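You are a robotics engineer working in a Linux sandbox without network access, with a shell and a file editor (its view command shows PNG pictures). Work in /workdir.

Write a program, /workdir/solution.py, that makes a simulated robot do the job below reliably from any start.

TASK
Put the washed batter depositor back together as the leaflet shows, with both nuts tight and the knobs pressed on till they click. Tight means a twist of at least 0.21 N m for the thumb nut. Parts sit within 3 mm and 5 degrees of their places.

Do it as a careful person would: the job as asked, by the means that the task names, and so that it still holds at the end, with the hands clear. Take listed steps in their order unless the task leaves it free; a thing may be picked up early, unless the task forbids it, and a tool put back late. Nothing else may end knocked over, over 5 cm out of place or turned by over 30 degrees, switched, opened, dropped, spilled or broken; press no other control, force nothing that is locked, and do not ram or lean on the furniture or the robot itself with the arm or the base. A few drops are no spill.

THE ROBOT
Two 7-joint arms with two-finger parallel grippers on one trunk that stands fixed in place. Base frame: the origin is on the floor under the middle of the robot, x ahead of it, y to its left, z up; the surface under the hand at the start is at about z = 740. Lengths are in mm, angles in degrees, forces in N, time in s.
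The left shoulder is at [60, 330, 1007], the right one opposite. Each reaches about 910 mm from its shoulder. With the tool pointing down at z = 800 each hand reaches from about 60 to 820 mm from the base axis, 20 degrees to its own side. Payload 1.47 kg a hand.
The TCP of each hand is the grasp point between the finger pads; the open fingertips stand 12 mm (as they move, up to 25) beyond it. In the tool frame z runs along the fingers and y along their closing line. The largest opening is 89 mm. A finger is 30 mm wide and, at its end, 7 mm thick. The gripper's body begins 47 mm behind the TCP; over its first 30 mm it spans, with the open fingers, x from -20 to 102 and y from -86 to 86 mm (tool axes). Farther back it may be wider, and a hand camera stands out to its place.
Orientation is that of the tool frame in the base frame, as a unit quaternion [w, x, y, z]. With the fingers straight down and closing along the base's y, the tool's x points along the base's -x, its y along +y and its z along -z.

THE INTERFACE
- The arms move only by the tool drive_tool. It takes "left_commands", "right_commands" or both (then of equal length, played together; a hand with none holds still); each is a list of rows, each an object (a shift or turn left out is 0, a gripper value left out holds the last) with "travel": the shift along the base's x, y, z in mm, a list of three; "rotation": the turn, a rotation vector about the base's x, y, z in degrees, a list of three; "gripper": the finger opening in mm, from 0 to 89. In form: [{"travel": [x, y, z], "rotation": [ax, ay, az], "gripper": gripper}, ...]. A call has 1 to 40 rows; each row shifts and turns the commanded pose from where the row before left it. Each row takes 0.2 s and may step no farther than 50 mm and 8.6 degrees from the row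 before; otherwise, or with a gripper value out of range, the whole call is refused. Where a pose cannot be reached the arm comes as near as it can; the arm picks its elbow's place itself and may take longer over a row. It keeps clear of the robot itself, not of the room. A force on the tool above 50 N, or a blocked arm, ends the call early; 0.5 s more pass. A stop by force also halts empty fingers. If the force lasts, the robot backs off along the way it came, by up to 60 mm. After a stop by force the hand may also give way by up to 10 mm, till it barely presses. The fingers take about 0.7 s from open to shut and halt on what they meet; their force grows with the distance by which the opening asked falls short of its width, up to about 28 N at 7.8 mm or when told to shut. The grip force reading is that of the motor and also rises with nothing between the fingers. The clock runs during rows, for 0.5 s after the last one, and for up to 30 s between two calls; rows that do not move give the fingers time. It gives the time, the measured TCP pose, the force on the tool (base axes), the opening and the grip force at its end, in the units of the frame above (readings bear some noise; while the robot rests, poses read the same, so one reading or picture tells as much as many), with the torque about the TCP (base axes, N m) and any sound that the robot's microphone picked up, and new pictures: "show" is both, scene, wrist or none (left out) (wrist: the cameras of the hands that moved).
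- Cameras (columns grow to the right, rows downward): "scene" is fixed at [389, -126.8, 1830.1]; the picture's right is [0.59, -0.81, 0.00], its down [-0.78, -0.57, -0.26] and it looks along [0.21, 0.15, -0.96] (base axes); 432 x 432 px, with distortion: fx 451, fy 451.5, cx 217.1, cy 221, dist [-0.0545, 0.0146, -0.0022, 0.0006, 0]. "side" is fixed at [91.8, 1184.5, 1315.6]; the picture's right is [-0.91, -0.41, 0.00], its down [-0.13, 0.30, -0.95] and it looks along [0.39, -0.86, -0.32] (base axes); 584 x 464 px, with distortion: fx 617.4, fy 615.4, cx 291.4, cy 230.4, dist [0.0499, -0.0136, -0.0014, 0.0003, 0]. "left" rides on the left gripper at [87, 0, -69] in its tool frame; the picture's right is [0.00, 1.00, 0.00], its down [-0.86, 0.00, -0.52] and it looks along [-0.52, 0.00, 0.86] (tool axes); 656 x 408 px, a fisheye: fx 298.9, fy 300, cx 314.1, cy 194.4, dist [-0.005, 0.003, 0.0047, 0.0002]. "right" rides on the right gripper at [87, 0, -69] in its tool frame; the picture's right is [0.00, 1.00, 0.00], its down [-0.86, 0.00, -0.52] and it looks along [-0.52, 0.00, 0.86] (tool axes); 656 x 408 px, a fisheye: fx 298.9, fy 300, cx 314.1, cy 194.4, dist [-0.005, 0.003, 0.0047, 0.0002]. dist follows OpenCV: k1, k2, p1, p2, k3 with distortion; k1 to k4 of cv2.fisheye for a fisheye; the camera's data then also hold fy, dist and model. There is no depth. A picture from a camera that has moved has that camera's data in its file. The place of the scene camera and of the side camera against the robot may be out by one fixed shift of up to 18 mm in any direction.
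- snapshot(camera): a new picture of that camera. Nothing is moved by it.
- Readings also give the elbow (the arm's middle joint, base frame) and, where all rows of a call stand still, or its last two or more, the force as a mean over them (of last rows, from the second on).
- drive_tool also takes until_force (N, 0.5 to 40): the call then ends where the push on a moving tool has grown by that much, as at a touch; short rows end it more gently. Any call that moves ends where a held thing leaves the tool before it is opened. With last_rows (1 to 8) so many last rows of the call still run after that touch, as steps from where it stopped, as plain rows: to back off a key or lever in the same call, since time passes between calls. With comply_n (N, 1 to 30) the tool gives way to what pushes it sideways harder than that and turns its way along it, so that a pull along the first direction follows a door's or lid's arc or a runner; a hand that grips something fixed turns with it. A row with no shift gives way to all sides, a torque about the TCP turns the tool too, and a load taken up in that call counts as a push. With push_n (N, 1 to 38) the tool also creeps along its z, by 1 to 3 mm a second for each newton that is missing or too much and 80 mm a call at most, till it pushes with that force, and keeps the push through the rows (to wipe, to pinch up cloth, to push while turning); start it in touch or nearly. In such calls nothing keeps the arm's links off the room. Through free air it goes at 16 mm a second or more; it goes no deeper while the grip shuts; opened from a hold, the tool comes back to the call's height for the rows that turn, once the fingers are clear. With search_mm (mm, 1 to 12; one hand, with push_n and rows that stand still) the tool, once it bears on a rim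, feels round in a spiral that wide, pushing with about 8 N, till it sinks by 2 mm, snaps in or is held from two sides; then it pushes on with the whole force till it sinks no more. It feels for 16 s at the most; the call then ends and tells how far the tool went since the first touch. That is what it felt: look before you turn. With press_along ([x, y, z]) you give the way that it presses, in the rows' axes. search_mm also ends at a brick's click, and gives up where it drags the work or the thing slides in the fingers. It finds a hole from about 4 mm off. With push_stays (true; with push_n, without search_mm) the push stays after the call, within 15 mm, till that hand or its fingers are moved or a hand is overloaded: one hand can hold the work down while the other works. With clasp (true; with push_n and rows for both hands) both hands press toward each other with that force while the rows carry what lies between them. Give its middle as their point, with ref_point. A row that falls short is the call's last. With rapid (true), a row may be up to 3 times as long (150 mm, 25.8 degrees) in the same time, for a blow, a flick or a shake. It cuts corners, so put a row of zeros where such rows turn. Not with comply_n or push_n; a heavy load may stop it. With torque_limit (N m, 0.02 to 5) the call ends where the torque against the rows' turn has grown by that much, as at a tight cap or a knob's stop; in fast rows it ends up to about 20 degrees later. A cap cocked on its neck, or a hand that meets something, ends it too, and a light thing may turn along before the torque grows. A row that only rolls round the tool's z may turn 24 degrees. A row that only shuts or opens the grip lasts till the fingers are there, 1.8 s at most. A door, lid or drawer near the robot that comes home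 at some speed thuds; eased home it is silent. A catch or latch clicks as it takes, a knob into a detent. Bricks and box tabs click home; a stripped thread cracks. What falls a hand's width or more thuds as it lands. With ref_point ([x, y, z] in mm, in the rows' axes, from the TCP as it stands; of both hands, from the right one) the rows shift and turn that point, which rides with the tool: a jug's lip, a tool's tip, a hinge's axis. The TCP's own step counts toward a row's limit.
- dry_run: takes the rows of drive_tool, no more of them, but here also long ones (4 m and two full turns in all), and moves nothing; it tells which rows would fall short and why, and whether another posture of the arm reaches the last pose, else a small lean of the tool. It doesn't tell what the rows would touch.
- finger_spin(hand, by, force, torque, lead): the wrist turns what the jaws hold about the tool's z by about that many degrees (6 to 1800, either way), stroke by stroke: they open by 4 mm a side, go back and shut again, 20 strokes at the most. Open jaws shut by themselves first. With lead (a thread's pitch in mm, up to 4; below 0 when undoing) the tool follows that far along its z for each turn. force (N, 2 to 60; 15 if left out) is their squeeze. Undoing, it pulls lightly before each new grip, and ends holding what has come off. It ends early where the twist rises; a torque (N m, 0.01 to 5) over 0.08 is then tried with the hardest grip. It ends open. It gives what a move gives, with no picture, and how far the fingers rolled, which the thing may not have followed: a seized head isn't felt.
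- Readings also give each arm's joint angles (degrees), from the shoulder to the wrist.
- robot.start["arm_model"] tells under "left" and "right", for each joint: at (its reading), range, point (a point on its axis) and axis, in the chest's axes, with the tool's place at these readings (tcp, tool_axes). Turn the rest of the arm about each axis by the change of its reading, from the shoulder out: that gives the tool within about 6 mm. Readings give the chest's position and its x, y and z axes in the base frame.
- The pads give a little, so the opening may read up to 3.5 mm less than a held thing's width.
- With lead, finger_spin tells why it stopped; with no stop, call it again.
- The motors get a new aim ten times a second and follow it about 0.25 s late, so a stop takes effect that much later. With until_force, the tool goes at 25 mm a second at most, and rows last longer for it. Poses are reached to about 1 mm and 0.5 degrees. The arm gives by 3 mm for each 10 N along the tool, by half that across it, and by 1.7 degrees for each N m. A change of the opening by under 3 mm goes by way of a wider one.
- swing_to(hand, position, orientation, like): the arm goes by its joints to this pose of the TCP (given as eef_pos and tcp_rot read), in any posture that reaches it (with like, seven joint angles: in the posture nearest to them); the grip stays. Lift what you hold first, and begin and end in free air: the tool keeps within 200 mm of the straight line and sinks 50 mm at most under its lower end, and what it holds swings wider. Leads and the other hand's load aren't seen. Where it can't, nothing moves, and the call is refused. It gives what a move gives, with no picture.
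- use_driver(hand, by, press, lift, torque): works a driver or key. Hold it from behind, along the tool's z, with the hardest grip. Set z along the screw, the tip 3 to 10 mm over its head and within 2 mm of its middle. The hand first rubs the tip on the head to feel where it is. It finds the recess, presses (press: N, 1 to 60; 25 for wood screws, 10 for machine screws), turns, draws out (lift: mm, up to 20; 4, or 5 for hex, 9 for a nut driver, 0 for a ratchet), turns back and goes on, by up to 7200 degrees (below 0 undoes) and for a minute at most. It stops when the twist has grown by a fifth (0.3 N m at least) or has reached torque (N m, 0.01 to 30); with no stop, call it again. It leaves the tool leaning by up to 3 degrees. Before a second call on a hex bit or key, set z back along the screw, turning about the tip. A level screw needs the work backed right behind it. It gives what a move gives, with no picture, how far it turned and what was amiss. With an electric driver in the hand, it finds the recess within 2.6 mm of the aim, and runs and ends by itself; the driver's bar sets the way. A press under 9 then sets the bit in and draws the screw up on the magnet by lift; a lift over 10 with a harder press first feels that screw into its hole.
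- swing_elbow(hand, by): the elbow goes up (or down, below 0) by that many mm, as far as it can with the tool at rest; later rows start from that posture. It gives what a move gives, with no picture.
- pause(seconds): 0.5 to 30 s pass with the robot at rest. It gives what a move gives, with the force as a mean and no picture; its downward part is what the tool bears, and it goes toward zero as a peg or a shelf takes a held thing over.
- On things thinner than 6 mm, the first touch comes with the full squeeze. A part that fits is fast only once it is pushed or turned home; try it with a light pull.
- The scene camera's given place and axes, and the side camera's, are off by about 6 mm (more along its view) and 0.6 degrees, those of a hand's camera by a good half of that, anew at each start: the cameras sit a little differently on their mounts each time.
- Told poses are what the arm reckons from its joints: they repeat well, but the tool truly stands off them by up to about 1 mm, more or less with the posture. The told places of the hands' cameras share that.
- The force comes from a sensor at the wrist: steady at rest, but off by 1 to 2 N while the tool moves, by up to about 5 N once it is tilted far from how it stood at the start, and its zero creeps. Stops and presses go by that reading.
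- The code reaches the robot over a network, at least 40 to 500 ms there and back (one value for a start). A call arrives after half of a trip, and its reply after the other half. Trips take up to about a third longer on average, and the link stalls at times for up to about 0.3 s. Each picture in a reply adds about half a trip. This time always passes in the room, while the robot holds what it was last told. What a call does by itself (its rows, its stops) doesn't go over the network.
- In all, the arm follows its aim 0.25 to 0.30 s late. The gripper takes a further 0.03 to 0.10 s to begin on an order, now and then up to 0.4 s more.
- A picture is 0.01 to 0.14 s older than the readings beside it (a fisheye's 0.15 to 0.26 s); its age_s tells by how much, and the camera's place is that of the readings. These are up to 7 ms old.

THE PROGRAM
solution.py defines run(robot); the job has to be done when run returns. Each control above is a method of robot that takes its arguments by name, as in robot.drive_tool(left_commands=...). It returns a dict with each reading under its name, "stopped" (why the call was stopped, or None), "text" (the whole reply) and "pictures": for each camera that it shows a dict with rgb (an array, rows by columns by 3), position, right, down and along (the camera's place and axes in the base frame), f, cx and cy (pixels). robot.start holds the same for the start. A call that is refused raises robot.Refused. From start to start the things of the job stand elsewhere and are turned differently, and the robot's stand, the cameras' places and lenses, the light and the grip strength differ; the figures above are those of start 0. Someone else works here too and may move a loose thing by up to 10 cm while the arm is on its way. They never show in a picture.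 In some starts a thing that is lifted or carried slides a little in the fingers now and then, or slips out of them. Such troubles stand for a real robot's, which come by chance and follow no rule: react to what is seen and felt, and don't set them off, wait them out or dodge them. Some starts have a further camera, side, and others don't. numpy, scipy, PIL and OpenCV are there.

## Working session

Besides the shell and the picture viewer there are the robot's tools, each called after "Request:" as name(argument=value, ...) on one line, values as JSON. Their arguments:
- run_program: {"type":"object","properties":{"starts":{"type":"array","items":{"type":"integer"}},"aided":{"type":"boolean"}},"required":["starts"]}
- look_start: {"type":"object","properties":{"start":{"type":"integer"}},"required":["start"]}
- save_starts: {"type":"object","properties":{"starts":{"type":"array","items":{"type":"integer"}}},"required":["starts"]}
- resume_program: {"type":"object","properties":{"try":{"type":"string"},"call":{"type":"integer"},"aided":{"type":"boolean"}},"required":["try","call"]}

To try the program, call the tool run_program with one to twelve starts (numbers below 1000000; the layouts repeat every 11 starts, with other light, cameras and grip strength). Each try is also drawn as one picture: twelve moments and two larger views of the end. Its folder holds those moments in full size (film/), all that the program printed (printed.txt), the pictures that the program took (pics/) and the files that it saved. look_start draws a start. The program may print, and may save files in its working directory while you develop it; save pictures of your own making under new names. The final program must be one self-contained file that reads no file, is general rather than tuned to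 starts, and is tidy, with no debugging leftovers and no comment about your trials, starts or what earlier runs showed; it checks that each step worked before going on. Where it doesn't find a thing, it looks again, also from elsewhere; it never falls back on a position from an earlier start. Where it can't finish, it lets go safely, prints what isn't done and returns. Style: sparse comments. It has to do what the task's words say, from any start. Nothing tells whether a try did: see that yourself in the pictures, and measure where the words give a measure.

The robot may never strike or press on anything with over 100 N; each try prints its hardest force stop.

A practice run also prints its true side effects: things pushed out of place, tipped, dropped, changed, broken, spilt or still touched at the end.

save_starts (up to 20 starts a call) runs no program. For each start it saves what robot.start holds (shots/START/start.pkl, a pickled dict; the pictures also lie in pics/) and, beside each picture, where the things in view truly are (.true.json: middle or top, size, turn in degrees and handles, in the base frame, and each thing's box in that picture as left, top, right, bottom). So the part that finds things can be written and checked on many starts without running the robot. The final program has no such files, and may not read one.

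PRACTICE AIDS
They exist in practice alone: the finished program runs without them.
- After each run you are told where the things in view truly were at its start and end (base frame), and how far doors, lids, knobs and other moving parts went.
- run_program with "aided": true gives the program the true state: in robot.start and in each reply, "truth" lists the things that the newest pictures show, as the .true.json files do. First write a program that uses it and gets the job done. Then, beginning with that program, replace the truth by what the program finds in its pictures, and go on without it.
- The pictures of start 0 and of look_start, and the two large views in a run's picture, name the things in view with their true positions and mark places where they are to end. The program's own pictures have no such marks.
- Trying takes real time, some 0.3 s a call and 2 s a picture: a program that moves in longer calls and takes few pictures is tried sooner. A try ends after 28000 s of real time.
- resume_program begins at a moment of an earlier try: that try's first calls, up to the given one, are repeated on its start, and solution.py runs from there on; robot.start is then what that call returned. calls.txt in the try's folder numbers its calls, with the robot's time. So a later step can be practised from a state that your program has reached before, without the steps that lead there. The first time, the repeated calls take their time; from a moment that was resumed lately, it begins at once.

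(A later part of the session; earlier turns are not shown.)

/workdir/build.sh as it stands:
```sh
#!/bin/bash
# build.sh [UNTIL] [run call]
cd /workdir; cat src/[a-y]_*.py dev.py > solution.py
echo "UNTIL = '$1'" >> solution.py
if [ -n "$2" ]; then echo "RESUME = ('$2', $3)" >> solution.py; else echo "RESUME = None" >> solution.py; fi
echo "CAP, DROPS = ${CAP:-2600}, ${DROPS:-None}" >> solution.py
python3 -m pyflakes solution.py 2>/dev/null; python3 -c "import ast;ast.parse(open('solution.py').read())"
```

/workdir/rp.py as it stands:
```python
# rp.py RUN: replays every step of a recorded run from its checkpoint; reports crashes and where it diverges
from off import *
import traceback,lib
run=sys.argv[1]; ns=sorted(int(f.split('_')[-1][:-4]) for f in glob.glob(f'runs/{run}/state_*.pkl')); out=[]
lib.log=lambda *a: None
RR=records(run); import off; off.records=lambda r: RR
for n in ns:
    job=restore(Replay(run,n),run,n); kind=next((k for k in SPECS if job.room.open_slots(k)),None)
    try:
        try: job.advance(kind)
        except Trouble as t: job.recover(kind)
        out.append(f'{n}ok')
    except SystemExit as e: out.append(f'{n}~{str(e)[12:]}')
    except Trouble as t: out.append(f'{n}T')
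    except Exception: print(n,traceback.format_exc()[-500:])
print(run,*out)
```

```bash
cd /workdir && cat src/g_job.py
```

```text
# ---------------------------------------------------------------- the job

NUT_LEAD = 1.25
NUT_TORQUES = (0.3, 0.28, 0.26, 0.26)  # the lower ones are for pads that slip short of the first


def squared(part, tool):
    """A part's pose in the tool frame once the pads have centred and squared it."""
    H = np.linalg.inv(tool) @ part.T
    grip, axis = apply(H, UP * part.spec.grip) * [1, 0, 1], unit(H[:3, 2] * [1, 0, 1])
    x = np.array([0, np.sign(H[1, 0]), 0.0]) if part.kind in FLAT else np.cross([0, -1.0, 0], axis)
    return pose(grip - axis * part.spec.grip, np.column_stack([x, np.cross(axis, x), axis]))


def apart(shape, A, B):
    return np.linalg.norm(apply(A, shape.all_points) - apply(B, shape.all_points), axis=1).max()


def in_hand(part, view, held, sideways):
    """Measures a held part's pose in the tool frame. Gives it and the share of its edges that agree."""
    y = view.tool[:3, 1]
    moves = np.array([np.r_[UP, 0, 0, 0], np.r_[0, 0, 0, y],
                      np.r_[sideways * np.cross(y, UP), 0, 0, 0], np.r_[0.3 * y, 0, 0, 0]])
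    shape = ALL_ROUND.get(part.kind, part.shape.face) if part.fallen else part.shape.face
    T, match = fit(shape, view.tool @ held, [view], moves, (3.5, 2, 1, 0.5), stiff=1.0)
    return np.linalg.inv(view.tool) @ T, match


class Job(Robot):
    # ---- choosing

    def choose(self, parts, slots, avoid=None, wanted=lambda plan: True, anyhow=False):
        """The cheapest plan that can be carried out for one of the parts, or None."""
        maps = {part: self.room.heights(part) for part in parts}
        options = [plan for part in parts for plan in plans(maps[part], self.arms, part, slots, anyhow)]

        def rank(plan):
            return plan.cost + 0.8 * leftover(options, plan, slots) - 2 * (plan.part.at[0] > self.room.frame[0, 3])

        for plan in sorted(filter(wanted, options), key=rank)[:30]:
            arm, part, grip, heights = plan.arm, plan.part, plan.grip, maps[plan.part]
            if plan.slot is None:
                plan = plan._replace(place=self.parking(arm, part, grip, heights, slots, avoid), avoid=avoid)
            if plan.place is None:
                continue
            points = self.outline(grip.width, part, np.linalg.inv(grip.tool))
            fetch = arm.sweep([arm.tool, raised(plan.pick, LIFT), plan.pick], 60)
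            carry = route(arm, heights, raised(plan.pick, 30), raised(plan.place, part.spec.entry + 18), points, True)
            if carry and arm.can(fetch + carry[::2] + [plan.place]):
                log('plan', plan.part.kind, plan.part.at, round(lean_of(plan.part.T)), arm.side, plan.cost, np.array(tool_angles(plan.pick)), plan.opening, plan.slot, np.array(tool_angles(plan.place)), plan.grip.lean, plan.place[:2, 3] if plan.slot is None else '')
                return plan
        return None if anyhow else self.choose(parts, slots, avoid, wanted, True)

    def parking(self, arm, part, grip, heights, slots=(), avoid=None):
        """A tool pose that sets a part down on the mat, in reach of an arm that also reaches the slots."""
        def reached(other, at):
            return strain(other, pose(at) @ BEARINGS @ pose(turn=tool_axes(0, 0)), LIFT).min() < 1.5

        def free(T):
            return heights[under(apply(T, part.shape.all_points), 12)].max() < TABLE + 1

        space, level = Space(heights), arm.frame[2, 3]
        takers = [a for a in self.arms if any(reached(a, seat_of(a, part.kind, s)[:3, 3]) for s in slots)] or self.arms
        for spot in self.free_spots((520, 0), heights):
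            useless = not part.fallen and np.linalg.norm((spot - part.at)[:2]) < 30
            if useless or avoid is not None and np.linalg.norm((spot - avoid)[:2]) < 130:
                continue
            T = pose(spot) @ part.shape.resting(level, grip.lean)
            if free(T) and any(reached(a, spot + UP * level) for a in takers):
                cost, place = placing(space, arm, part.kind, grip, T, False)
                if cost < 4 and free(place @ np.linalg.inv(grip.tool)):
                    return place
        return None

    def make_room(self, part):
        """A plan that moves a neighbour away from a part that can't be taken, or None."""
        def ease(gone):
            heights = self.room.heights(part, [p for p in self.room.parts if p not in gone])
            return min([plan.cost for plan in plans(heights, self.arms, part, part.spec.slots)], default=999)

        near = [p for p in self.room.loose() if p is not part and (p.kind not in FLAT or p.relays) and p.misses < 4]
        near = [p for p in near if part.distance(p) < 110 + part.shape.radius + p.shape.radius]
        near.sort(key=part.distance)
        now = ease([])
        for gone in [[p] for p in near] + [near]:
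            if gone and ease(gone) < now - 2:
                plan = self.choose(gone, (), part.at)
                if plan:
                    return plan
        return None

    def way_to(self, parts, slots):
        """A plan for one of the parts; failing that after a closer look, one that makes room for it."""
        plan = self.choose(parts, slots)
        for part in parts:
            if plan is None:
                views = [view for side in (-45, 45) for view in self.look_down(part.at + [0, side, 0])]
                self.room.notice(views, zone_round(part.at, 160))
                for same in filter(part.clashes, self.room.loose(part.kind)):
                    plan = plan or self.choose([same], slots) or self.make_room(same)
                    same.misses += 2 * (plan is None)
        return plan

    def walled_in(self):
        """A plan that brings forward a part that the growing depositor would make hard to take, or None."""
        order = list(SPECS)
        for part in self.room.loose():
            x, y, _ = apply(np.linalg.inv(self.room.frame), part.at)
            if part.kind in FLAT + ('nozzle',) or part.misses or part.relays or x < -130 or abs(y) > 240:
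                continue
            before = order[:order.index(part.kind)]
            then = [Part(k, seat_of(self.arms[0], k, s), slot=s) for k in before for s in SPECS[k].slots]
            then += [Part(part.kind, seat_of(self.arms[0], part.kind, s), slot=s) for s in part.spec.slots[1:]]
            then += [p for p in self.room.loose() if p.kind not in before]
            options = plans(self.room.heights(part, then), self.arms, part, part.spec.slots)
            later = min([plan.cost for plan in options], default=99)
            plan = self.way_to([part], ()) if later > 40 else self.choose([part], ()) if later > 11 else None
            if plan and plan.cost < later - 3:
                log('  walled in', later)
                return plan
        return None

    # ---- taking

    def sight(self, arm, part, views):
        """Measures a loose part's pose. Gives it and the share of its edges that agree."""
        views = [self.room.suited(view, part.kind) if part.fallen else view for view in views]
        T, lowest = part.T, part.points[:, 2].min() - arm.frame[2, 3]
        for level in (0, REST_TOP):
            if abs(lowest - level) < 2.5:
                T = raised(T, level - lowest)
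        T, match = part.locate(T, views, part.moves, (6, 3, 1.5, 0.7), 0.1 if part.fallen else 0.02)
        across = unit(np.cross(UP + [0.01, 0, 0], T[:3, 2]))
        turns = np.eye(3) if part.kind in FLAT else [across, np.cross(across, T[:3, 2])]
        moves = np.vstack([np.eye(6)[:3], np.hstack([np.zeros_like(turns), turns])])
        free, better = part.locate(T, views, moves, (5, 3, 1.5, 0.7), 0.3)
        log('  sight', len(views), T[:3, 3], match, 'free', free[:3, 3], lean_of(free), better)
        if len(views) > 1 and better > match + (0.03 if part.fallen else 0.2):
            return free, better
        return T, max(match, better - 0.1)

    def approach(self, plan):
        """Looks at the part from above. Gives the view and the part as it is now known."""
        arm, part = plan.arm, plan.part
        self.travel(arm, raised(plan.pick, LIFT), plan.opening)
        view = self.look(arm)
        self.room.notice([view], zone_round(part.at, 160))
        same = [p for p in self.room.loose(part.kind) if p.clashes(part)]
        if same:
            T, match = self.sight(arm, same[0], [view])
            if match > 0.45:
                same[0].T, same[0].score = T, 1 + match
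                return view, same[0]
            same[0].misses, same[0].score = same[0].misses + 1 + (match < 0.3), 1.0
        raise Trouble('it is not where it was')

    def take(self, plan, slots):
        arm = plan.arm
        first, part = self.approach(plan)
        part.misses += 1
        rivals = self.room.loose(part.kind) if slots else [part]
        plan = self.choose(rivals, slots, plan.avoid, lambda p: (p.arm, p.part) == (arm, part))
        if plan is None:
            raise Trouble('there is no room for the fingers')
        tips = apply(plan.pick, block((-15, 15), [0], [fingertip(plan.opening)]))[:, 2].min()
        hover = part.points[:, 2].max() + 12 - tips
        changed = apart(part.shape, plan.pick, raised(arm.tool, -LIFT)) > 10
        self.travel(arm, raised(plan.pick, LIFT if changed else hover), plan.opening)
        arm.glide(raised(plan.pick, hover))
        pick, second = plan.pick, arm.look()
        if part.kind in FASTENERS and part.kind in self.room.toppled:
            T, match = part.examine([second, first])
            if match > 0.4 and abs(lean_of(T) - lean_of(part.T)) > 60:
                part.T, part.score = T, 2.0
                raise Trouble('it lies another way up')
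        part.tried += (pick,)
        T, match = self.sight(arm, part, [first, second])
        if match > 0.45 and part.locate(T, [second], SLIDE, (1,), 0.02)[1] > 0.35:
            moved = T @ np.linalg.inv(part.T)
            pick = moved @ pick if part.fallen or part.kind in FLAT else pose(apply(moved, part.at) - part.at) @ pick
            part.T = T
        elif part.gone(second) or not Space(self.room.heights(part)).blind(pick[None], part.at)[0]:
            raise Trouble('it has moved')
        arm.settle(raised(pick, hover), 0.7)
        if arm.shift(-UP * (hover - 3.5), 5, until_force=5):
            raise Trouble('the fingers met something')
        if part.kind == 'ring':
            arm.shift(-UP * 12, 1.2, until_force=2.5)
        else:
            arm.settle(pick, 0.7)
        squeeze = 3 if part.kind == 'ring' else 12 if part.fallen else 9
        arm.grip(0 if plan.grip.askew and part.fallen else plan.grip.width - squeeze)
        log('  grip', part.kind, arm.width, arm.reading('grasp_force'), (arm.tool - pick)[:3, 3])
        if not arm.opening + 1.3 < arm.width < plan.grip.width + 2.5:
            raise Trouble('the grip missed')
        view = arm.look()
        held = np.linalg.inv(view.tool) @ part.T if plan.grip.askew else squared(part, view.tool)
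        seen, match = in_hand(part, view, held, 1.0)
        log('  in hand', apply(seen, part.shape.middle) - apply(held, part.shape.middle), turn_of(seen[:3, :3] @ held[:3, :3].T)[1], match)
        if match > 0.6 and apart(part.shape, seen, held) > 3:
            held = seen
        self.load = Load(part, plan.grip, held, seen, arm.width)
        self.room.vacate(part)
        for slot in slots if part.kind in FASTENERS and not part.fallen else ():
            if np.linalg.norm((seat_of(arm, part.kind, slot) - part.T)[:2, 3]) < 4:
                return plan._replace(slot=slot, place=None)
        if arm.rise(30, 8, until_force=15):
            raise Trouble('it is stuck')
        part.misses, part.tried = part.misses - 1, ()
        return plan

    def check_load(self, arm):
        """Makes sure that the part is still held, and follows it if it has slid in the fingers."""
        part, _, held, before, width = self.load
        view = arm.look()
        if arm.width < arm.opening + 1:
            raise Trouble('it slipped from the fingers')
        narrow, down = arm.width < width - 5, -view.tool[2, :3]
        slides = [(by, *in_hand(part, view, pose(down * by) @ before, 0.3)) for by in np.arange(0, 17, 4) + 16 * narrow]
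        _, seen, match = max(slides, key=lambda slide: slide[2] - 0.006 * slide[0])
        log('  in hand', apply(seen, part.shape.middle) - apply(before, part.shape.middle), turn_of(seen[:3, :3] @ before[:3, :3].T)[1], match)
        if narrow or match > 0.48 and apart(part.shape, seen, before) > 2.5:
            log('  SLID')
            self.load = self.load._replace(held=seen @ np.linalg.inv(before) @ held, seen=seen, width=arm.width)
        if narrow:
            arm.grip(arm.width - 9)
            raise Trouble('it has slid too far')

    # ---- setting down and fitting

    def release(self, arm, T, slot):
        part = self.load.part
        self.load, part.T, part.slot, part.score = None, T, slot, 1.3
        arm.grip(max(arm.width, part.spec.width) + 7)
        arm.rise(45)

    def set_down(self, arm, place):
        part = self.load.part
        self.travel(arm, raised(place, 30))
        self.check_load(arm)
        gap = apply(arm.tool @ self.load.held, part.shape.all_points)[:, 2].min() - arm.frame[2, 3]
        if not arm.shift(-UP * max(gap - 7, 0), 4, until_force=4):
            arm.shift(-UP * 22, 1.3, until_force=3)
        T = arm.tool @ self.load.held
        if lean_of(T) < 25:
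            T = pose((*T[:2, 3], arm.frame[2, 3]), spin(UP * yaw_of(T)))
        part.relays += 1
        self.release(arm, T, None)
        self.room.notice([self.look(arm)], zone_round(part.at, 120))

    def lower(self, arm, goal, force=6.0):
        """Lowers the load to its place, feeling for it if need be. Tells whether it got there."""
        arm.shift(-UP * max((arm.tool - goal)[2, 3] + 6, 2), 1.5, until_force=force)
        log('  lowered', (arm.tool - goal)[:3, 3], arm.reading('wrist_force'))
        if (arm.tool - goal)[2, 3] > 2.5:
            arm.drive([{}], push_n=10, search_mm=4, press_along=[0, 0, -1])
            log('  searched', (arm.tool - goal)[:3, 3], arm.reading('wrist_force'))
        return (arm.tool - goal)[2, 3] < 2.5

    def drop_in(self, arm, goal):
        """The ring is let go at the rim of the nozzle's cup, where the fingers can't follow."""
        arm.shift(-UP * 10, 1.2, until_force=3)
        log('  lowered', (arm.tool - goal)[:3, 3], arm.reading('wrist_force'))
        return True

    def press_on(self, arm, goal):
        arm.clicked = False
        arm.shift(-UP * ((arm.tool - goal)[2, 3] + 7), 1.5, until_force=6)
        log('  lowered', (arm.tool - goal)[:3, 3], arm.reading('wrist_force'))
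        if not arm.clicked and (arm.tool - goal)[2, 3] > 8:
            arm.drive([{}], push_n=10, search_mm=4, press_along=[0, 0, -1])
        for force in (12, 20):
            if not arm.clicked and (arm.tool - goal)[2, 3] < 8:
                arm.shift(-UP * 15, 1.0, until_force=force)
                log('  pressed', (arm.tool - goal)[:3, 3], arm.reading('wrist_force'))
        return arm.clicked or (arm.tool - goal)[2, 3] < 1

    def screw_on(self, arm, goal):
        """Starts the thread with a half turn, tries it with a pull, and goes on if it holds."""
        if not self.lower(arm, raised(goal, 8), 4):
            return False
        arm.turn(np.clip(150 + arm.roll, 15, 180), 15, push_n=4, press_along=[0, 0, -1], torque_limit=NUT_TORQUES[-1])
        low = arm.tool[2, 3]
        log('  turned', (arm.tool - goal)[:3, 3], arm.reading('torque'))
        arm.shift(UP * 7, 0.7, until_force=7)
        log('  pulled', (arm.tool - goal)[:3, 3], arm.reading('wrist_force'))
        if arm.tool[2, 3] > low + 2.5:
            return False
        arm.drive([{}], push_n=1, press_along=[0, 0, -1])
        seat = goal @ self.load.held
        try:
            return self.tighten(arm, np.r_[seat[:2, 3], goal[2, 3]])
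        except Trouble:
            self.release(arm, seat, None)
            raise

    def tighten(self, arm, at):
        """Spins a nut down, and turns it with the hardest grip till the twist reaches the torque."""
        over = arm.drawn_in(arm.facing(at))
        for torque in NUT_TORQUES:
            for _ in range(4):
                if arm.order(self.robot.finger_spin, hand=arm.side, by=1800, lead=NUT_LEAD, torque=0.07):
                    break
            arm.grip(self.load.width + 14)
            arm.glide(over)
            arm.settle(over, 0.6)
            arm.grip(0)
            stopped = arm.turn(80, 2, torque_limit=torque)
            log('  twisted', torque, arm.roll, arm.reading('torque'), stopped)
            if stopped and 'torque' in stopped:
                return True
        raise Trouble('the nut did not tighten')

    def fit_in(self, plan):
        """Brings the load to its slot and makes it fast. A plan with no place has it on the slot already."""
        arm, part = plan.arm, plan.part
        seat = seat_of(arm, part.kind, plan.slot)
        planned = (arm.tool if plan.place is None else plan.place) @ self.load.held
        if part.kind in FLAT:
            seat = seat if seat[:3, 0] @ planned[:3, 0] > 0 else seat @ HALF_TURN
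        else:
            seat = pose(seat[:3, 3], spin(UP * yaw_of(planned)))
        way = {'ring': self.drop_in, 'nut': self.screw_on, 'knob': self.press_on}.get(part.kind, self.lower)
        for attempt in range(3):
            if attempt or plan.place is not None:
                self.travel(arm, raised(seat @ np.linalg.inv(self.load.held), part.spec.entry + 18))
                self.check_load(arm)
                start = arm.drawn_in(raised(seat @ np.linalg.inv(self.load.held), part.spec.entry + 4))
                arm.glide(start)
                arm.settle(start)
            goal = seat @ np.linalg.inv(self.load.held)
            if way(arm, goal):
                self.release(arm, seat, plan.slot)
                return self.confirm(part, [arm.look()])
            if arm.rise(part.spec.entry + 18 - (arm.tool - goal)[2, 3], 4, until_force=25):
                raise Trouble('it is stuck')
        raise Trouble('it does not go into its place')

    def confirm(self, part, views, within=2.5):
        """Looks whether a part sits at its seat, and takes it off the list if it does not."""
        def home(views):
            T = self.room.in_slot(part.kind, part.T, views) if views else None
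            return T is not None and abs((T - part.T)[2, 3]) < within

        if not home(views) and not home(self.look_down(part.at)):
            self.room.parts.remove(part)
            self.room.toppled.add(part.kind)
            raise Trouble('it does not sit in its place')

    def review(self):
        """The barrels stand loose till the plate is on, so they are looked at again after a mishap among them."""
        barrels = [p for p in self.room.parts if p.kind == 'barrel' and p.slot is not None]
        views = self.look_down(self.room.frame[:3, 3]) if barrels else []
        for part in barrels:
            self.confirm(part, views, 4.5)
        self.shaken = False

    # ---- the whole

    def let_go(self):
        """Gets the hand free and empty. Gives the part that it has lost, if it has lost one."""
        arm, load = self.busy, self.load
        self.last = self.robot.pause(seconds=2)
        if load and arm.opening + 1 < arm.width < load.grip.width + 2.5:
            arm.rise(25, 6, until_force=20)
            place = self.parking(arm, load.part, load.grip, self.room.heights(load.part))
            if place is not None:
                return self.set_down(arm, place)
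            arm.shift(-UP * 200, 5, until_force=4)
        if load:
            self.load = None
            self.room.parts.remove(load.part)
            self.room.toppled.add(load.part.kind)
        if arm.width < 80:
            arm.grip(arm.width + 8)
        arm.rise(np.clip(TABLE + 160 - arm.tool[2, 3], 10, 90), until_force=15)
        return load and load.part

    def recover(self, kind):
        """Frees the hand after trouble, and looks at what is there now."""
        arm, where = self.busy, self.busy.tool[:3, 3]
        if np.linalg.norm((where - self.room.frame[:3, 3])[:2]) < 300 and self.room.open_slots('plate'):
            self.shaken = True
        lost = self.let_go()
        self.room.notice([self.look(arm)], zone_round(arm.tool[:3, 3], 200))
        self.seek(lost.kind if lost else kind, where)

    def advance(self, kind):
        """Does the next thing toward fitting a part of this kind."""
        if self.load:
            return self.recover(kind)
        room, slots = self.room, self.room.open_slots(kind)
        atop = [p for p in room.loose('plate') if p.points[:, 2].max() > TABLE + SHELF and p.misses < 4]
        if self.shaken and room.open_slots('plate') and not atop:
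            return self.review()
        if all(p.misses > 1 for p in room.loose(kind)):
            self.seek(kind, room.frame[:3, 3] + [120, 0, 0])
            if room.open_slots(kind) != slots:
                return
        plan = self.way_to(atop, ()) if atop else self.walled_in() if len(slots) == len(SPECS[kind].slots) else None
        plan = plan or self.way_to(room.loose(kind), slots)
        if plan is None:
            raise Trouble('it was not found, or there is no way to take it')
        plan = self.take(plan, slots if plan.part.kind == kind and not atop else ())
        if plan.slot is None:
            self.set_down(plan.arm, plan.place)
        else:
            self.fit_in(plan)

    def assemble(self):
        for kind in SPECS:
            if self.room.missing(kind):
                self.seek(kind, self.room.frame[:3, 3] + [120, 0, 0])
        tries = dict.fromkeys(SPECS, 0)
        while kind := next((kind for kind in SPECS if self.room.open_slots(kind)), None):
            tries[kind] += 1
            if tries[kind] > 14 + 4 * len(SPECS[kind].slots) or self.vain_searches > 6:
                raise Trouble(f'a {kind} could not be fitted')
            checkpoint(self, kind)
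            try:
                self.advance(kind)
            except Trouble as trouble:
                log('TROUBLE', trouble)
                print(f'A {kind} is not fitted yet: {trouble}.')
                self.persist(lambda: self.recover(kind))

    def persist(self, action):
        """Tries something with the busy arm till it goes through without trouble, three times at most."""
        for _ in range(3 if self.busy else 0):
            try:
                return action()
            except Trouble as trouble:
                log('TROUBLE again', trouble)
                print(f'The hand is not clear yet: {trouble}.')

    def withdraw(self):
        if self.load or self.busy.tool[2, 3] < TABLE + 150:
            self.let_go()
        self.park()

    def left_undone(self):
        counts = {kind: len(self.room.open_slots(kind) if self.room else spec.slots) for kind, spec in SPECS.items()}
        return ', '.join(f'{count} x {kind}' for kind, count in counts.items() if count)
```

```bash
cd /workdir && ./build.sh none && (for r in 027_start102 027_start104 027_start111 030_start94; do (timeout 550 python3 rp.py $r > /tmp/rp_$r.txt 2>&1 &) ; done; sleep 240; tail -n 20 /tmp/rp_0*.txt; nproc)
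```

```text
==> /tmp/rp_024_start69.txt <==
024_start69 71ok 95ok 122ok 148ok 179ok 208ok 226ok 249ok 274ok 301ok 325ok 349ok 375ok 381ok 393ok 395~417 415ok 417ok 438ok 461ok 477ok 490ok 495~503 511ok 513~519 526ok 528ok 541ok 543ok 556ok 558ok 571ok 573ok 586ok 588ok 601ok

==> /tmp/rp_024_start70.txt <==
024_start70 66ok 87ok 107ok 131ok 163ok 190ok 213ok 242ok 268ok 286ok 314ok 347~358 372~380 395ok 420ok 443ok 461ok 493ok 517ok 553ok 574ok 603ok 628ok 647ok 671ok 699ok 721~728 742ok 754ok 783ok 805ok 833ok 854ok

==> /tmp/rp_024_start74.txt <==

==> /tmp/rp_024_start78.txt <==
024_start78 67ok 84ok 93ok 118ok 143ok 166ok 193ok 217ok 228ok 254ok 274ok 296ok 321ok 345ok 347ok 373~381 386ok 390~400 484ok 490~496 499ok 503~514 581ok 586~594 598ok 602ok 683ok 690~701 711ok 732ok 757ok 787ok 828ok 851ok 874ok 902ok 912ok 922ok 932ok 942ok 951ok 960ok 969ok 978ok 987ok 996ok 1005ok 1014ok 1043ok 1067ok 1092ok 1111~1118

==> /tmp/rp_027_start102.txt <==
027_start102 68ok 91ok 118ok 144ok 178ok 205ok 233ok 259ok 280ok 301ok 324ok 347ok 375~407 407~439 439ok 471ok 500ok 529ok 559ok 573ok 596ok 617ok 639ok 661ok 681ok 704ok 728ok

==> /tmp/rp_027_start104.txt <==
027_start104 66ok 87ok 99ok 127ok 157ok 183ok 214ok 241ok 262ok 287ok 310ok 337ok 361ok 390~430 430ok 449~485 485ok 516ok 539ok 562ok 590ok 616ok 640ok

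==> /tmp/rp_027_start111.txt <==
027_start111 71ok 91ok 119ok 143ok 166ok 194ok 218ok 244ok 270ok 293ok 319ok 341ok 370ok 398~431 431~470 470ok 496ok 519ok 545T 585ok 610ok 642ok 669ok

==> /tmp/rp_030_start94.txt <==
Traceback (most recent call last):
  File "/workdir/rp.py", line 8, in <module>
    job=restore(Replay(run,n),run,n); kind=next((k for k in SPECS if job.room.open_slots(k)),None)
                ~~~~~~^^^^^^^
  File "/workdir/off.py", line 29, in __init__
    s.R=records(run); s.n=n; s.start=dict(s.R[n][2],arm_model=s.R[0][2]['arm_model'])
                                          ~~~^^^
IndexError: list index out of range
2
```

```bash
cd /workdir && cp -r src src_031 && python3 final.py && python3 -m pyflakes solution.py; grep -n "log(\|checkpoint\|open(" solution.py; cp solution.py final_031.py
```

```text
drop_in unused {'goal'}
undefined set()
2115 lines; longest 120 over 130: 0 over 120: 0
python3.13: No module named pyflakes
```

Request:
run_program(starts=[116,117,118,119,120,121,122,123,124,125])

```text
start 116: the program ran to its end; ended at 1663 s after 628 calls; force stops 0; side effects: none; picture: runs/031_start116/film.png
truly, at the start (base frame, mm): nozzle middle [476.0, 123.0, 762.0], turned 135.0 degrees; seal ring middle [742.0, -88.0, 743.0], turned 90.0 degrees; barrel middle [775.0, 324.0, 772.0], turned 118.0 degrees; piston middle [695.0, 330.0, 792.0], turned -175.0 degrees; nozzle middle [566.0, -18.0, 762.0], turned 59.0 degrees; seal ring middle [583.0, 288.0, 743.0], turned 72.0 degrees; barrel middle [700.0, 394.0, 772.0], turned 99.0 degrees; piston middle [613.0, 482.0, 792.0], turned 148.0 degrees; nozzle middle [627.0, 360.0, 762.0], turned 111.0 degrees; seal ring middle [516.0, 224.0, 743.0],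 turned 89.0 degrees; barrel middle [835.0, 187.0, 772.0], turned -159.0 degrees; piston middle [481.0, 295.0, 792.0], turned 116.0 degrees; clamp plate middle [678.0, -292.0, 760.0], turned 0.0 degrees; push bar middle [678.0, -359.0, 760.0], turned -2.0 degrees; knob middle [778.0, -217.0, 750.0], turned 29.0 degrees; knob middle [828.0, -131.0, 750.0], turned -141.0 degrees
truly, at the end (base frame, mm): nozzle middle [678.0, 32.0, 800.0], turned 112.0 degrees; barrel middle [678.0, -31.0, 847.0], turned 88.0 degrees; piston middle [678.0, 32.0, 867.0], turned -145.0 degrees; nozzle middle [678.0, -92.0, 800.0], turned -2.0 degrees; seal ring middle [678.0, -30.0, 812.0], turned 101.0 degrees; barrel middle [678.0, 32.0, 847.0], turned 92.0 degrees; piston middle [677.0, -30.0, 867.0], turned 111.0 degrees; nozzle middle [678.0, -30.0, 800.0], turned -2.0 degrees; seal ring middle [678.0, 32.0, 812.0], turned -30.0 degrees; barrel middle [678.0, -93.0, 847.0], turned 156.0 degrees; piston middle [678.0, -92.0, 867.0], turned 147.0 degrees; clamp plate middle [677.0, -31.0, 869.0], turned 90.0 degrees; push bar middle [678.0, -30.0, 904.0], turned 90.0 degrees; knob middle [677.0, -30.0, 918.0], turned -31.0 degrees; knob middle [678.0, 32.0, 918.0], turned 174.0 degrees; knob middle [678.0, -92.0, 918.0], turned 152.0 degrees
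A knob is not fitted yet: it has moved.
The depositor is put together.

start 117: the program ran to its end; ended at 1515 s after 668 calls; force stops 0; side effects: none; picture: runs/031_start117/film.png
truly, at the start (base frame, mm): nozzle middle [454.0, 30.0, 762.0], turned 110.0 degrees; seal ring middle [541.0, -89.0, 743.0], turned 19.0 degrees; barrel middle [520.0, 174.0, 772.0], turned 133.0 degrees; piston middle [564.0, 540.0, 792.0], turned 38.0 degrees; nozzle middle [599.0, 431.0, 762.0], turned 138.0 degrees; seal ring middle [584.0, 56.0, 743.0], turned 72.0 degrees; barrel middle [387.0, 133.0, 772.0], turned 26.0 degrees; piston middle [782.0, 203.0, 792.0], turned 133.0 degrees; nozzle middle [740.0, 74.0, 762.0], turned 152.0 degrees; seal ring middle [438.0, -134.0, 743.0], turned -40.0 degrees; barrel middle [754.0, 396.0, 772.0], turned -92.0 degrees; piston middle [692.0, 368.0, 792.0], turned 172.0 degrees; clamp plate middle [678.0, -192.0, 760.0], turned 0.0 degrees; push bar middle [677.0, -266.0, 760.0], turned -1.0 degrees; knob middle [791.0, -89.0, 750.0], turned -94.0 degrees; knob middle [470.0, -53.0, 750.0], turned -60.0 degrees
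truly, at the end (base frame, mm): nozzle middle [679.0, 70.0, 800.0], turned 95.0 degrees; seal ring middle [679.0, 70.0, 812.0], turned 5.0 degrees; barrel middle [678.0, 69.0, 847.0], turned 51.0 degrees; piston middle [678.0, 70.0, 867.0], turned 61.0 degrees; nozzle middle [678.0, 131.0, 800.0], turned 123.0 degrees; seal ring middle [677.0, 131.0, 812.0], turned 98.0 degrees; barrel middle [678.0, 131.0, 847.0], turned 26.0 degrees; piston middle [677.0, 8.0, 867.0], turned 88.0 degrees; nozzle middle [677.0, 8.0, 800.0], turned 54.0 degrees; seal ring middle [677.0, 7.0, 812.0], turned 52.0 degrees; barrel middle [678.0, 8.0, 847.0], turned -136.0 degrees; piston middle [678.0, 131.0, 867.0], turned 89.0 degrees; clamp plate middle [678.0, 69.0, 869.0], turned 90.0 degrees; push bar middle [679.0, 70.0, 904.0], turned 90.0 degrees; knob middle [678.0, 70.0, 918.0], turned -141.0 degrees; knob middle [678.0, 131.0, 918.0], turned 167.0 degrees
A knob is not fitted yet: it slipped from the fingers.
The depositor is put together.

start 118: the program ran to its end; ended at 1630 s after 685 calls; force stops 0; side effects: none; picture: runs/031_start118/film.png
truly, at the start (base frame, mm): nozzle middle [523.0, 453.0, 762.0], turned 56.0 degrees; seal ring middle [760.0, 232.0, 743.0], turned -130.0 degrees; barrel middle [451.0, 228.0, 772.0], turned 71.0 degrees; piston middle [785.0, 418.0, 792.0], turned -121.0 degrees; nozzle middle [596.0, 138.0, 762.0], turned 176.0 degrees; seal ring middle [557.0, 203.0, 743.0], turned 118.0 degrees; barrel middle [763.0, 152.0, 772.0], turned -159.0 degrees; piston middle [667.0, 436.0, 792.0], turned 102.0 degrees; nozzle middle [546.0, 69.0, 762.0], turned 71.0 degrees; seal ring middle [568.0, -56.0,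 743.0], turned 44.0 degrees; barrel middle [492.0, 361.0, 772.0], turned 48.0 degrees; piston middle [613.0, 549.0, 792.0], turned 5.0 degrees; clamp plate middle [677.0, -197.0, 760.0], turned -1.0 degrees; push bar middle [692.0, -271.0, 760.0], turned -2.0 degrees; knob middle [738.0, -116.0, 750.0], turned 53.0 degrees; knob middle [763.0, 80.0, 750.0], turned 150.0 degrees
truly, at the end (base frame, mm): nozzle middle [678.0, 8.0, 800.0], turned 71.0 degrees; seal ring middle [678.0, 8.0, 812.0], turned -118.0 degrees; barrel middle [678.0, 8.0, 847.0], turned 147.0 degrees; piston middle [678.0, 8.0, 867.0], turned 179.0 degrees; nozzle middle [678.0, 70.0, 800.0], turned 49.0 degrees; seal ring middle [679.0, 71.0, 812.0], turned 68.0 degrees; barrel middle [678.0, 70.0, 847.0], turned 51.0 degrees; piston middle [678.0, 70.0, 867.0], turned 140.0 degrees; nozzle middle [678.0, 132.0, 800.0], turned 78.0 degrees; seal ring middle [678.0, 132.0, 812.0], turned 43.0 degrees; barrel middle [678.0, 132.0, 847.0], turned 33.0 degrees; piston middle [678.0, 132.0, 867.0], turned -62.0 degrees; clamp plate middle [677.0, 71.0, 869.0], turned 90.0 degrees; push bar middle [678.0, 71.0, 904.0], turned 90.0 degrees; knob middle [678.0, 70.0, 918.0], turned -15.0 degrees; knob middle [678.0, 8.0, 918.0], turned 76.0 degrees
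The depositor is put together.

start 119: the program ran to its end; ended at 2187 s after 927 calls; force stops 0; side effects: none; picture: runs/031_start119/film.png
truly, at the start (base frame, mm): nozzle middle [525.0, 83.0, 760.0], turned 42.0 degrees; seal ring middle [522.0, 366.0, 743.0], turned -40.0 degrees; barrel middle [479.0, 277.0, 772.0], turned -76.0 degrees; piston middle [761.0, 457.0, 792.0], turned 49.0 degrees; nozzle middle [536.0, 199.0, 762.0], turned 71.0 degrees; seal ring middle [784.0, 42.0, 743.0], turned 45.0 degrees; barrel middle [609.0, 537.0, 772.0], turned 141.0 degrees; piston middle [783.0, 343.0, 792.0], turned -40.0 degrees; nozzle middle [597.0, 417.0, 762.0], turned 118.0 degrees; seal ring middle [513.0, 108.0, 743.0], turned 29.0 degrees; barrel middle [685.0, 410.0, 772.0], turned -40.0 degrees; piston middle [730.0, 513.0, 792.0], turned -165.0 degrees; clamp plate middle [678.0, -192.0, 760.0], turned 0.0 degrees; push bar middle [678.0, -266.0, 760.0], turned -4.0 degrees; knob middle [588.0, 102.0, 750.0], turned 58.0 degrees; knob middle [594.0, 40.0, 750.0], turned -57.0 degrees
truly, at the end (base frame, mm): nozzle middle [678.0, 8.0, 800.0], turned 20.0 degrees; seal ring middle [678.0, 9.0, 812.0], turned -20.0 degrees; barrel middle [678.0, 133.0, 847.0], turned -83.0 degrees; piston middle [678.0, 10.0, 867.0], turned 4.0 degrees; nozzle middle [678.0, 70.0, 800.0], turned 64.0 degrees; barrel middle [678.0, 9.0, 847.0], turned 178.0 degrees; piston middle [678.0, 133.0, 867.0], turned -137.0 degrees; nozzle middle [678.0, 132.0, 800.0], turned 104.0 degrees; seal ring middle [679.0, 133.0, 812.0], turned 31.0 degrees; barrel middle [678.0, 71.0, 847.0], turned -85.0 degrees; piston middle [678.0, 72.0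, 867.0], turned 134.0 degrees; clamp plate middle [678.0, 71.0, 869.0], turned 90.0 degrees; push bar middle [679.0, 71.0, 904.0], turned 90.0 degrees; knob middle [678.0, 72.0, 918.0], turned 64.0 degrees; knob middle [678.0, 10.0, 918.0], turned -169.0 degrees; knob middle [678.0, 133.0, 918.0], turned 120.0 degrees
A nozzle is not fitted yet: the arm fell short.
A nozzle is not fitted yet: it has moved.
A nozzle is not fitted yet: it is not where it was.
A nozzle is not fitted yet: it is not where it was.
The depositor is put together.

start 120: the program ran to its end; ended at 1496 s after 630 calls; force stops 0; side effects: none; picture: runs/031_start120/film.png
truly, at the start (base frame, mm): nozzle middle [734.0, 143.0, 762.0], turned -152.0 degrees; seal ring middle [782.0, 38.0, 743.0], turned 134.0 degrees; barrel middle [576.0, 379.0, 772.0], turned 151.0 degrees; piston middle [423.0, 240.0, 792.0], turned 72.0 degrees; nozzle middle [581.0, 213.0, 762.0], turned -159.0 degrees; seal ring middle [390.0, 371.0, 743.0], turned -40.0 degrees; barrel middle [708.0, 458.0, 772.0], turned 124.0 degrees; piston middle [847.0, 464.0, 792.0], turned 161.0 degrees; nozzle middle [492.0, 237.0, 762.0], turned -135.0 degrees; seal ring middle [505.0, -170.0, 743.0], turned -180.0 degrees; barrel middle [827.0, 214.0, 772.0], turned 35.0 degrees; piston middle [638.0, 499.0, 792.0], turned 82.0 degrees; clamp plate middle [678.0, -192.0, 760.0], turned 0.0 degrees; push bar middle [661.0, -268.0, 760.0], turned 7.0 degrees; knob middle [501.0, -269.0, 750.0], turned 47.0 degrees; knob middle [775.0, -95.0, 750.0], turned -142.0 degrees
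truly, at the end (base frame, mm): nozzle middle [678.0, 7.0, 800.0], turned 133.0 degrees; seal ring middle [677.0, 71.0, 812.0], turned -167.0 degrees; barrel middle [678.0, 133.0, 847.0], turned 128.0 degrees; piston middle [678.0, 133.0, 867.0], turned 4.0 degrees; nozzle middle [678.0, 70.0, 800.0], turned 163.0 degrees; seal ring middle [678.0, 133.0, 812.0], turned -169.0 degrees; barrel middle [677.0, 71.0, 847.0], turned 87.0 degrees; piston middle [678.0, 8.0, 867.0], turned 64.0 degrees; nozzle middle [678.0, 132.0, 800.0], turned 162.0 degrees; seal ring middle [677.0, 7.0, 812.0], turned -133.0 degrees; barrel middle [678.0, 7.0, 847.0], turned -47.0 degrees; piston middle [678.0, 71.0, 867.0], turned 53.0 degrees; clamp plate middle [678.0, 70.0, 869.0], turned 90.0 degrees; push bar middle [678.0, 70.0, 904.0], turned 90.0 degrees; knob middle [678.0, 8.0, 918.0], turned 99.0 degrees; knob middle [678.0, 71.0, 918.0], turned 120.0 degrees
A nozzle is not fitted yet: it has moved.
The depositor is put together.

start 121: the program ran to its end; ended at 1471 s after 630 calls; force stops 0; side effects: none; picture: runs/031_start121/film.png
truly, at the start (base frame, mm): nozzle middle [584.0, -50.0, 757.0], turned 10.0 degrees; seal ring middle [436.0, 208.0, 743.0], turned -164.0 degrees; barrel middle [502.0, 320.0, 772.0], turned 96.0 degrees; piston middle [505.0, 390.0, 792.0], turned -132.0 degrees; nozzle middle [537.0, 155.0, 762.0], turned 76.0 degrees; seal ring middle [446.0, -207.0, 743.0], turned 72.0 degrees; barrel middle [655.0, 441.0, 772.0], turned 47.0 degrees; piston middle [612.0, 361.0, 792.0], turned 122.0 degrees; nozzle middle [598.0, 49.0, 762.0], turned 139.0 degrees; seal ring middle [589.0, -5.0, 743.0], turned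 10.0 degrees; barrel middle [736.0, 363.0, 772.0], turned -138.0 degrees; piston middle [770.0, 143.0, 792.0], turned 53.0 degrees; clamp plate middle [678.0, -242.0, 760.0], turned 0.0 degrees; push bar middle [680.0, -315.0, 760.0], turned 6.0 degrees; knob middle [504.0, -138.0, 750.0], turned 168.0 degrees; knob middle [469.0, 96.0, 750.0], turned -28.0 degrees
truly, at the end (base frame, mm): nozzle middle [677.0, 20.0, 800.0], turned 117.0 degrees; seal ring middle [678.0, 82.0, 812.0], turned 67.0 degrees; barrel middle [678.0, -42.0, 847.0], turned 110.0 degrees; piston middle [679.0, -41.0, 867.0], turned -140.0 degrees; nozzle middle [678.0, 82.0, 800.0], turned -51.0 degrees; seal ring middle [679.0, -41.0, 812.0], turned -107.0 degrees; barrel middle [678.0, 20.0, 847.0], turned 77.0 degrees; piston middle [678.0, 82.0, 867.0], turned 115.0 degrees; nozzle middle [678.0, -42.0, 800.0], turned 94.0 degrees; seal ring middle [677.0, 21.0, 812.0], turned -7.0 degrees; barrel middle [678.0, 82.0, 847.0], turned -161.0 degrees; piston middle [678.0, 20.0, 867.0], turned 8.0 degrees; clamp plate middle [678.0, 21.0, 869.0], turned 90.0 degrees; push bar middle [678.0, 21.0, 904.0], turned 90.0 degrees; knob middle [679.0, -41.0, 918.0], turned 78.0 degrees; knob middle [678.0, 82.0, 918.0], turned -148.0 degrees
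The depositor is put together.

start 122: the program ran to its end; ended at 1962 s after 873 calls; force stops 0; side effects: none; picture: runs/031_start122/film.png
truly, at the start (base frame, mm): nozzle middle [736.0, 509.0, 762.0], turned -55.0 degrees; seal ring middle [422.0, 70.0, 743.0], turned -41.0 degrees; barrel middle [808.0, 253.0, 772.0], turned -72.0 degrees; piston middle [514.0, 345.0, 792.0], turned -22.0 degrees; nozzle middle [557.0, 172.0, 762.0], turned -91.0 degrees; seal ring middle [614.0, 169.0, 743.0], turned 118.0 degrees; barrel middle [595.0, 559.0, 772.0], turned 148.0 degrees; piston middle [601.0, 452.0, 792.0], turned 102.0 degrees; nozzle middle [572.0, 243.0, 762.0], turned 39.0 degrees; seal ring middle [576.0, 288.0, 743.0], turned -164.0 degrees; barrel middle [449.0, 294.0, 772.0], turned 9.0 degrees; piston middle [445.0, 500.0, 792.0], turned -28.0 degrees; clamp plate middle [678.0, -142.0, 760.0], turned 0.0 degrees; push bar middle [660.0, -212.0, 760.0], turned 6.0 degrees; knob middle [593.0, 104.0, 750.0], turned -117.0 degrees; knob middle [542.0, -7.0, 750.0], turned -172.0 degrees
truly, at the end (base frame, mm): nozzle middle [678.0, 59.0, 800.0], turned 142.0 degrees; seal ring middle [678.0, 59.0, 812.0], turned -52.0 degrees; barrel middle [678.0, 59.0, 847.0], turned -155.0 degrees; piston middle [678.0, 60.0, 867.0], turned 25.0 degrees; nozzle middle [677.0, 120.0, 800.0], turned -77.0 degrees; seal ring middle [677.0, 182.0, 812.0], turned -3.0 degrees; barrel middle [678.0, 120.0, 847.0], turned 105.0 degrees; piston middle [678.0, 182.0, 867.0], turned 78.0 degrees; nozzle middle [678.0, 181.0, 800.0], turned 39.0 degrees; seal ring middle [677.0, 120.0, 812.0], turned 6.0 degrees; barrel middle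 [678.0, 182.0, 847.0], turned 4.0 degrees; piston middle [678.0, 120.0, 867.0], turned -119.0 degrees; clamp plate middle [678.0, 120.0, 869.0], turned -90.0 degrees; push bar middle [678.0, 121.0, 904.0], turned 90.0 degrees; knob middle [678.0, 120.0, 918.0], turned -94.0 degrees; knob middle [678.0, 182.0, 919.0], turned 177.0 degrees
A plate is not fitted yet: it slipped from the fingers.
A piston is not fitted yet: it slipped from the fingers.
A knob is not fitted yet: it does not go into its place.
A knob is not fitted yet: it is not where it was.
A knob is not fitted yet: it has moved.
The depositor is put together.

start 123: the program ran to its end; ended at 1535 s after 599 calls; force stops 0; side effects: none; picture: runs/031_start123/film.png
truly, at the start (base frame, mm): nozzle middle [753.0, 189.0, 762.0], turned 102.0 degrees; seal ring middle [378.0, 209.0, 743.0], turned -127.0 degrees; barrel middle [699.0, 382.0, 772.0], turned -135.0 degrees; piston middle [549.0, 554.0, 792.0], turned 26.0 degrees; nozzle middle [783.0, 89.0, 762.0], turned -153.0 degrees; seal ring middle [498.0, -107.0, 743.0], turned 9.0 degrees; barrel middle [547.0, 385.0, 772.0], turned -10.0 degrees; piston middle [530.0, 485.0, 792.0], turned -10.0 degrees; nozzle middle [663.0, 471.0, 762.0], turned 110.0 degrees; seal ring middle [580.0, -43.0, 743.0], turned -78.0 degrees; barrel middle [564.0, 197.0, 772.0], turned 93.0 degrees; piston middle [805.0, 357.0, 792.0], turned 85.0 degrees; clamp plate middle [678.0, -192.0, 760.0], turned 0.0 degrees; push bar middle [661.0, -259.0, 760.0], turned 3.0 degrees; knob middle [603.0, 102.0, 750.0], turned 70.0 degrees; knob middle [538.0, -301.0, 750.0], turned 52.0 degrees
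truly, at the end (base frame, mm): nozzle middle [678.0, 70.0, 800.0], turned -34.0 degrees; seal ring middle [678.0, 133.0, 812.0], turned 122.0 degrees; barrel middle [678.0, 70.0, 847.0], turned -160.0 degrees; piston middle [678.0, 133.0, 867.0], turned -19.0 degrees; nozzle middle [678.0, 8.0, 800.0], turned 124.0 degrees; seal ring middle [677.0, 9.0, 812.0], turned 49.0 degrees; barrel middle [678.0, 8.0, 847.0], turned 43.0 degrees; piston middle [678.0, 71.0, 867.0], turned -55.0 degrees; nozzle middle [678.0, 132.0, 800.0], turned 102.0 degrees; seal ring middle [679.0, 71.0, 812.0], turned -71.0 degrees; barrel middle [678.0, 132.0, 847.0], turned 85.0 degrees; piston middle [678.0, 8.0, 867.0], turned 2.0 degrees; clamp plate middle [678.0, 70.0, 869.0], turned 90.0 degrees; push bar middle [678.0, 71.0, 904.0], turned 90.0 degrees; knob middle [678.0, 8.0, 918.0], turned 56.0 degrees; knob middle [678.0, 71.0, 918.0], turned -23.0 degrees
The depositor is put together.

start 124: the program ran to its end; ended at 1443 s after 670 calls; force stops 0; side effects: none; picture: runs/031_start124/film.png
truly, at the start (base frame, mm): nozzle middle [578.0, -95.0, 768.0], turned 97.0 degrees; seal ring middle [513.0, -103.0, 743.0], turned 115.0 degrees; barrel middle [683.0, 338.0, 772.0], turned 109.0 degrees; piston middle [417.0, -39.0, 792.0], turned -130.0 degrees; nozzle middle [795.0, 53.0, 762.0], turned -32.0 degrees; seal ring middle [508.0, -405.0, 743.0], turned 140.0 degrees; barrel middle [620.0, 202.0, 772.0], turned 176.0 degrees; piston middle [402.0, 183.0, 792.0], turned 89.0 degrees; nozzle middle [747.0, 218.0, 762.0], turned 160.0 degrees; seal ring middle [593.0, -101.0, 743.0], turned 180.0 degrees; barrel middle [475.0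, 114.0, 772.0], turned 138.0 degrees; piston middle [860.0, 248.0, 792.0], turned 113.0 degrees; clamp plate middle [678.0, -392.0, 760.0], turned 0.0 degrees; push bar middle [654.0, -462.0, 760.0], turned 7.0 degrees; knob middle [568.0, 13.0, 750.0], turned -173.0 degrees; knob middle [588.0, -316.0, 750.0], turned -19.0 degrees
truly, at the end (base frame, mm): nozzle middle [677.0, -192.0, 800.0], turned 38.0 degrees; seal ring middle [677.0, -192.0, 812.0], turned 54.0 degrees; barrel middle [678.0, -67.0, 847.0], turned 42.0 degrees; piston middle [678.0, -192.0, 867.0], turned 125.0 degrees; nozzle middle [679.0, -130.0, 800.0], turned -77.0 degrees; seal ring middle [678.0, -129.0, 812.0], turned 48.0 degrees; barrel middle [679.0, -129.0, 847.0], turned -177.0 degrees; piston middle [678.0, -67.0, 867.0], turned -31.0 degrees; nozzle middle [678.0, -68.0, 800.0], turned 93.0 degrees; seal ring middle [679.0, -68.0, 812.0], turned 105.0 degrees; barrel middle [678.0, -192.0, 847.0], turned 169.0 degrees; piston middle [678.0, -129.0, 867.0], turned 54.0 degrees; clamp plate middle [678.0, -129.0, 869.0], turned -90.0 degrees; push bar middle [679.0, -130.0, 904.0], turned -90.0 degrees; knob middle [678.0, -129.0, 918.0], turned 165.0 degrees; knob middle [678.0, -192.0, 918.0], turned -26.0 degrees
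The depositor is put together.

start 125: the program ran to its end; ended at 1809 s after 662 calls; force stops 0; side effects: none; picture: runs/031_start125/film.png
truly, at the start (base frame, mm): nozzle middle [486.0, 3.0, 762.0], turned 80.0 degrees; seal ring middle [491.0, -183.0, 743.0], turned -8.0 degrees; barrel middle [506.0, 99.0, 772.0], turned -45.0 degrees; piston middle [809.0, 269.0, 792.0], turned -174.0 degrees; nozzle middle [526.0, 338.0, 762.0], turned 178.0 degrees; seal ring middle [465.0, 181.0, 743.0], turned 2.0 degrees; barrel middle [737.0, 316.0, 772.0], turned 157.0 degrees; piston middle [732.0, 397.0, 792.0], turned -72.0 degrees; nozzle middle [735.0, 119.0, 762.0], turned -141.0 degrees; seal ring middle [437.0, 254.0, 743.0], turned -102.0 degrees; barrel middle [628.0, 304.0, 772.0], turned -91.0 degrees; piston middle [523.0, 402.0, 792.0], turned -2.0 degrees; clamp plate middle [678.0, -292.0, 760.0], turned 0.0 degrees; push bar middle [702.0, -358.0, 760.0], turned 2.0 degrees; knob middle [634.0, -206.0, 750.0], turned 84.0 degrees; knob middle [777.0, -150.0, 750.0], turned 52.0 degrees
truly, at the end (base frame, mm): nozzle middle [678.0, -92.0, 800.0], turned 19.0 degrees; seal ring middle [678.0, -92.0, 812.0], turned -93.0 degrees; barrel middle [678.0, -30.0, 847.0], turned -31.0 degrees; piston middle [678.0, -92.0, 867.0], turned 149.0 degrees; nozzle middle [678.0, -30.0, 800.0], turned 170.0 degrees; seal ring middle [678.0, 33.0, 812.0], turned -59.0 degrees; barrel middle [679.0, 32.0, 847.0], turned 150.0 degrees; piston middle [679.0, 33.0, 867.0], turned -95.0 degrees; nozzle middle [678.0, 33.0, 800.0], turned 33.0 degrees; seal ring middle [677.0, -29.0, 812.0], turned 89.0 degrees; barrel middle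 [679.0, -92.0, 847.0], turned -76.0 degrees; piston middle [679.0, -29.0, 867.0], turned 28.0 degrees; clamp plate middle [678.0, -30.0, 869.0], turned 90.0 degrees; push bar middle [679.0, -29.0, 904.0], turned 90.0 degrees; knob middle [679.0, 33.0, 918.0], turned -51.0 degrees; knob middle [678.0, -92.0, 918.0], turned 179.0 degrees
The depositor is put together.
```

```bash
cd /workdir && ls runs/031_start116 runs/031_start116/film && head -5 runs/031_start116/calls.txt && grep -n -i "torque\|finger_spin" runs/031_start116/calls.txt | cut -c1-260 | head -30
```

```text
runs/031_start116:
calls.txt
film
film.png
pics
printed.txt
solution.py

runs/031_start116/film:
00_0s.png
01_41s.png
02_94s.png
03_134s.png
04_232s.png
05_360s.png
06_508s.png
07_781s.png
08_977s.png
09_1195s.png
10_1476s.png
11_1663s.png
1 3.8 s drive_tool
2 9.8 s drive_tool
3 12.0 s drive_tool
4 14.4 s drive_tool
5 15.9 s drive_tool
381:381 916.5 s finger_spin
382:382 977.4 s finger_spin
383:383 1000.0 s finger_spin
419:419 1134.0 s finger_spin
420:420 1194.7 s finger_spin
421:421 1217.5 s finger_spin
```

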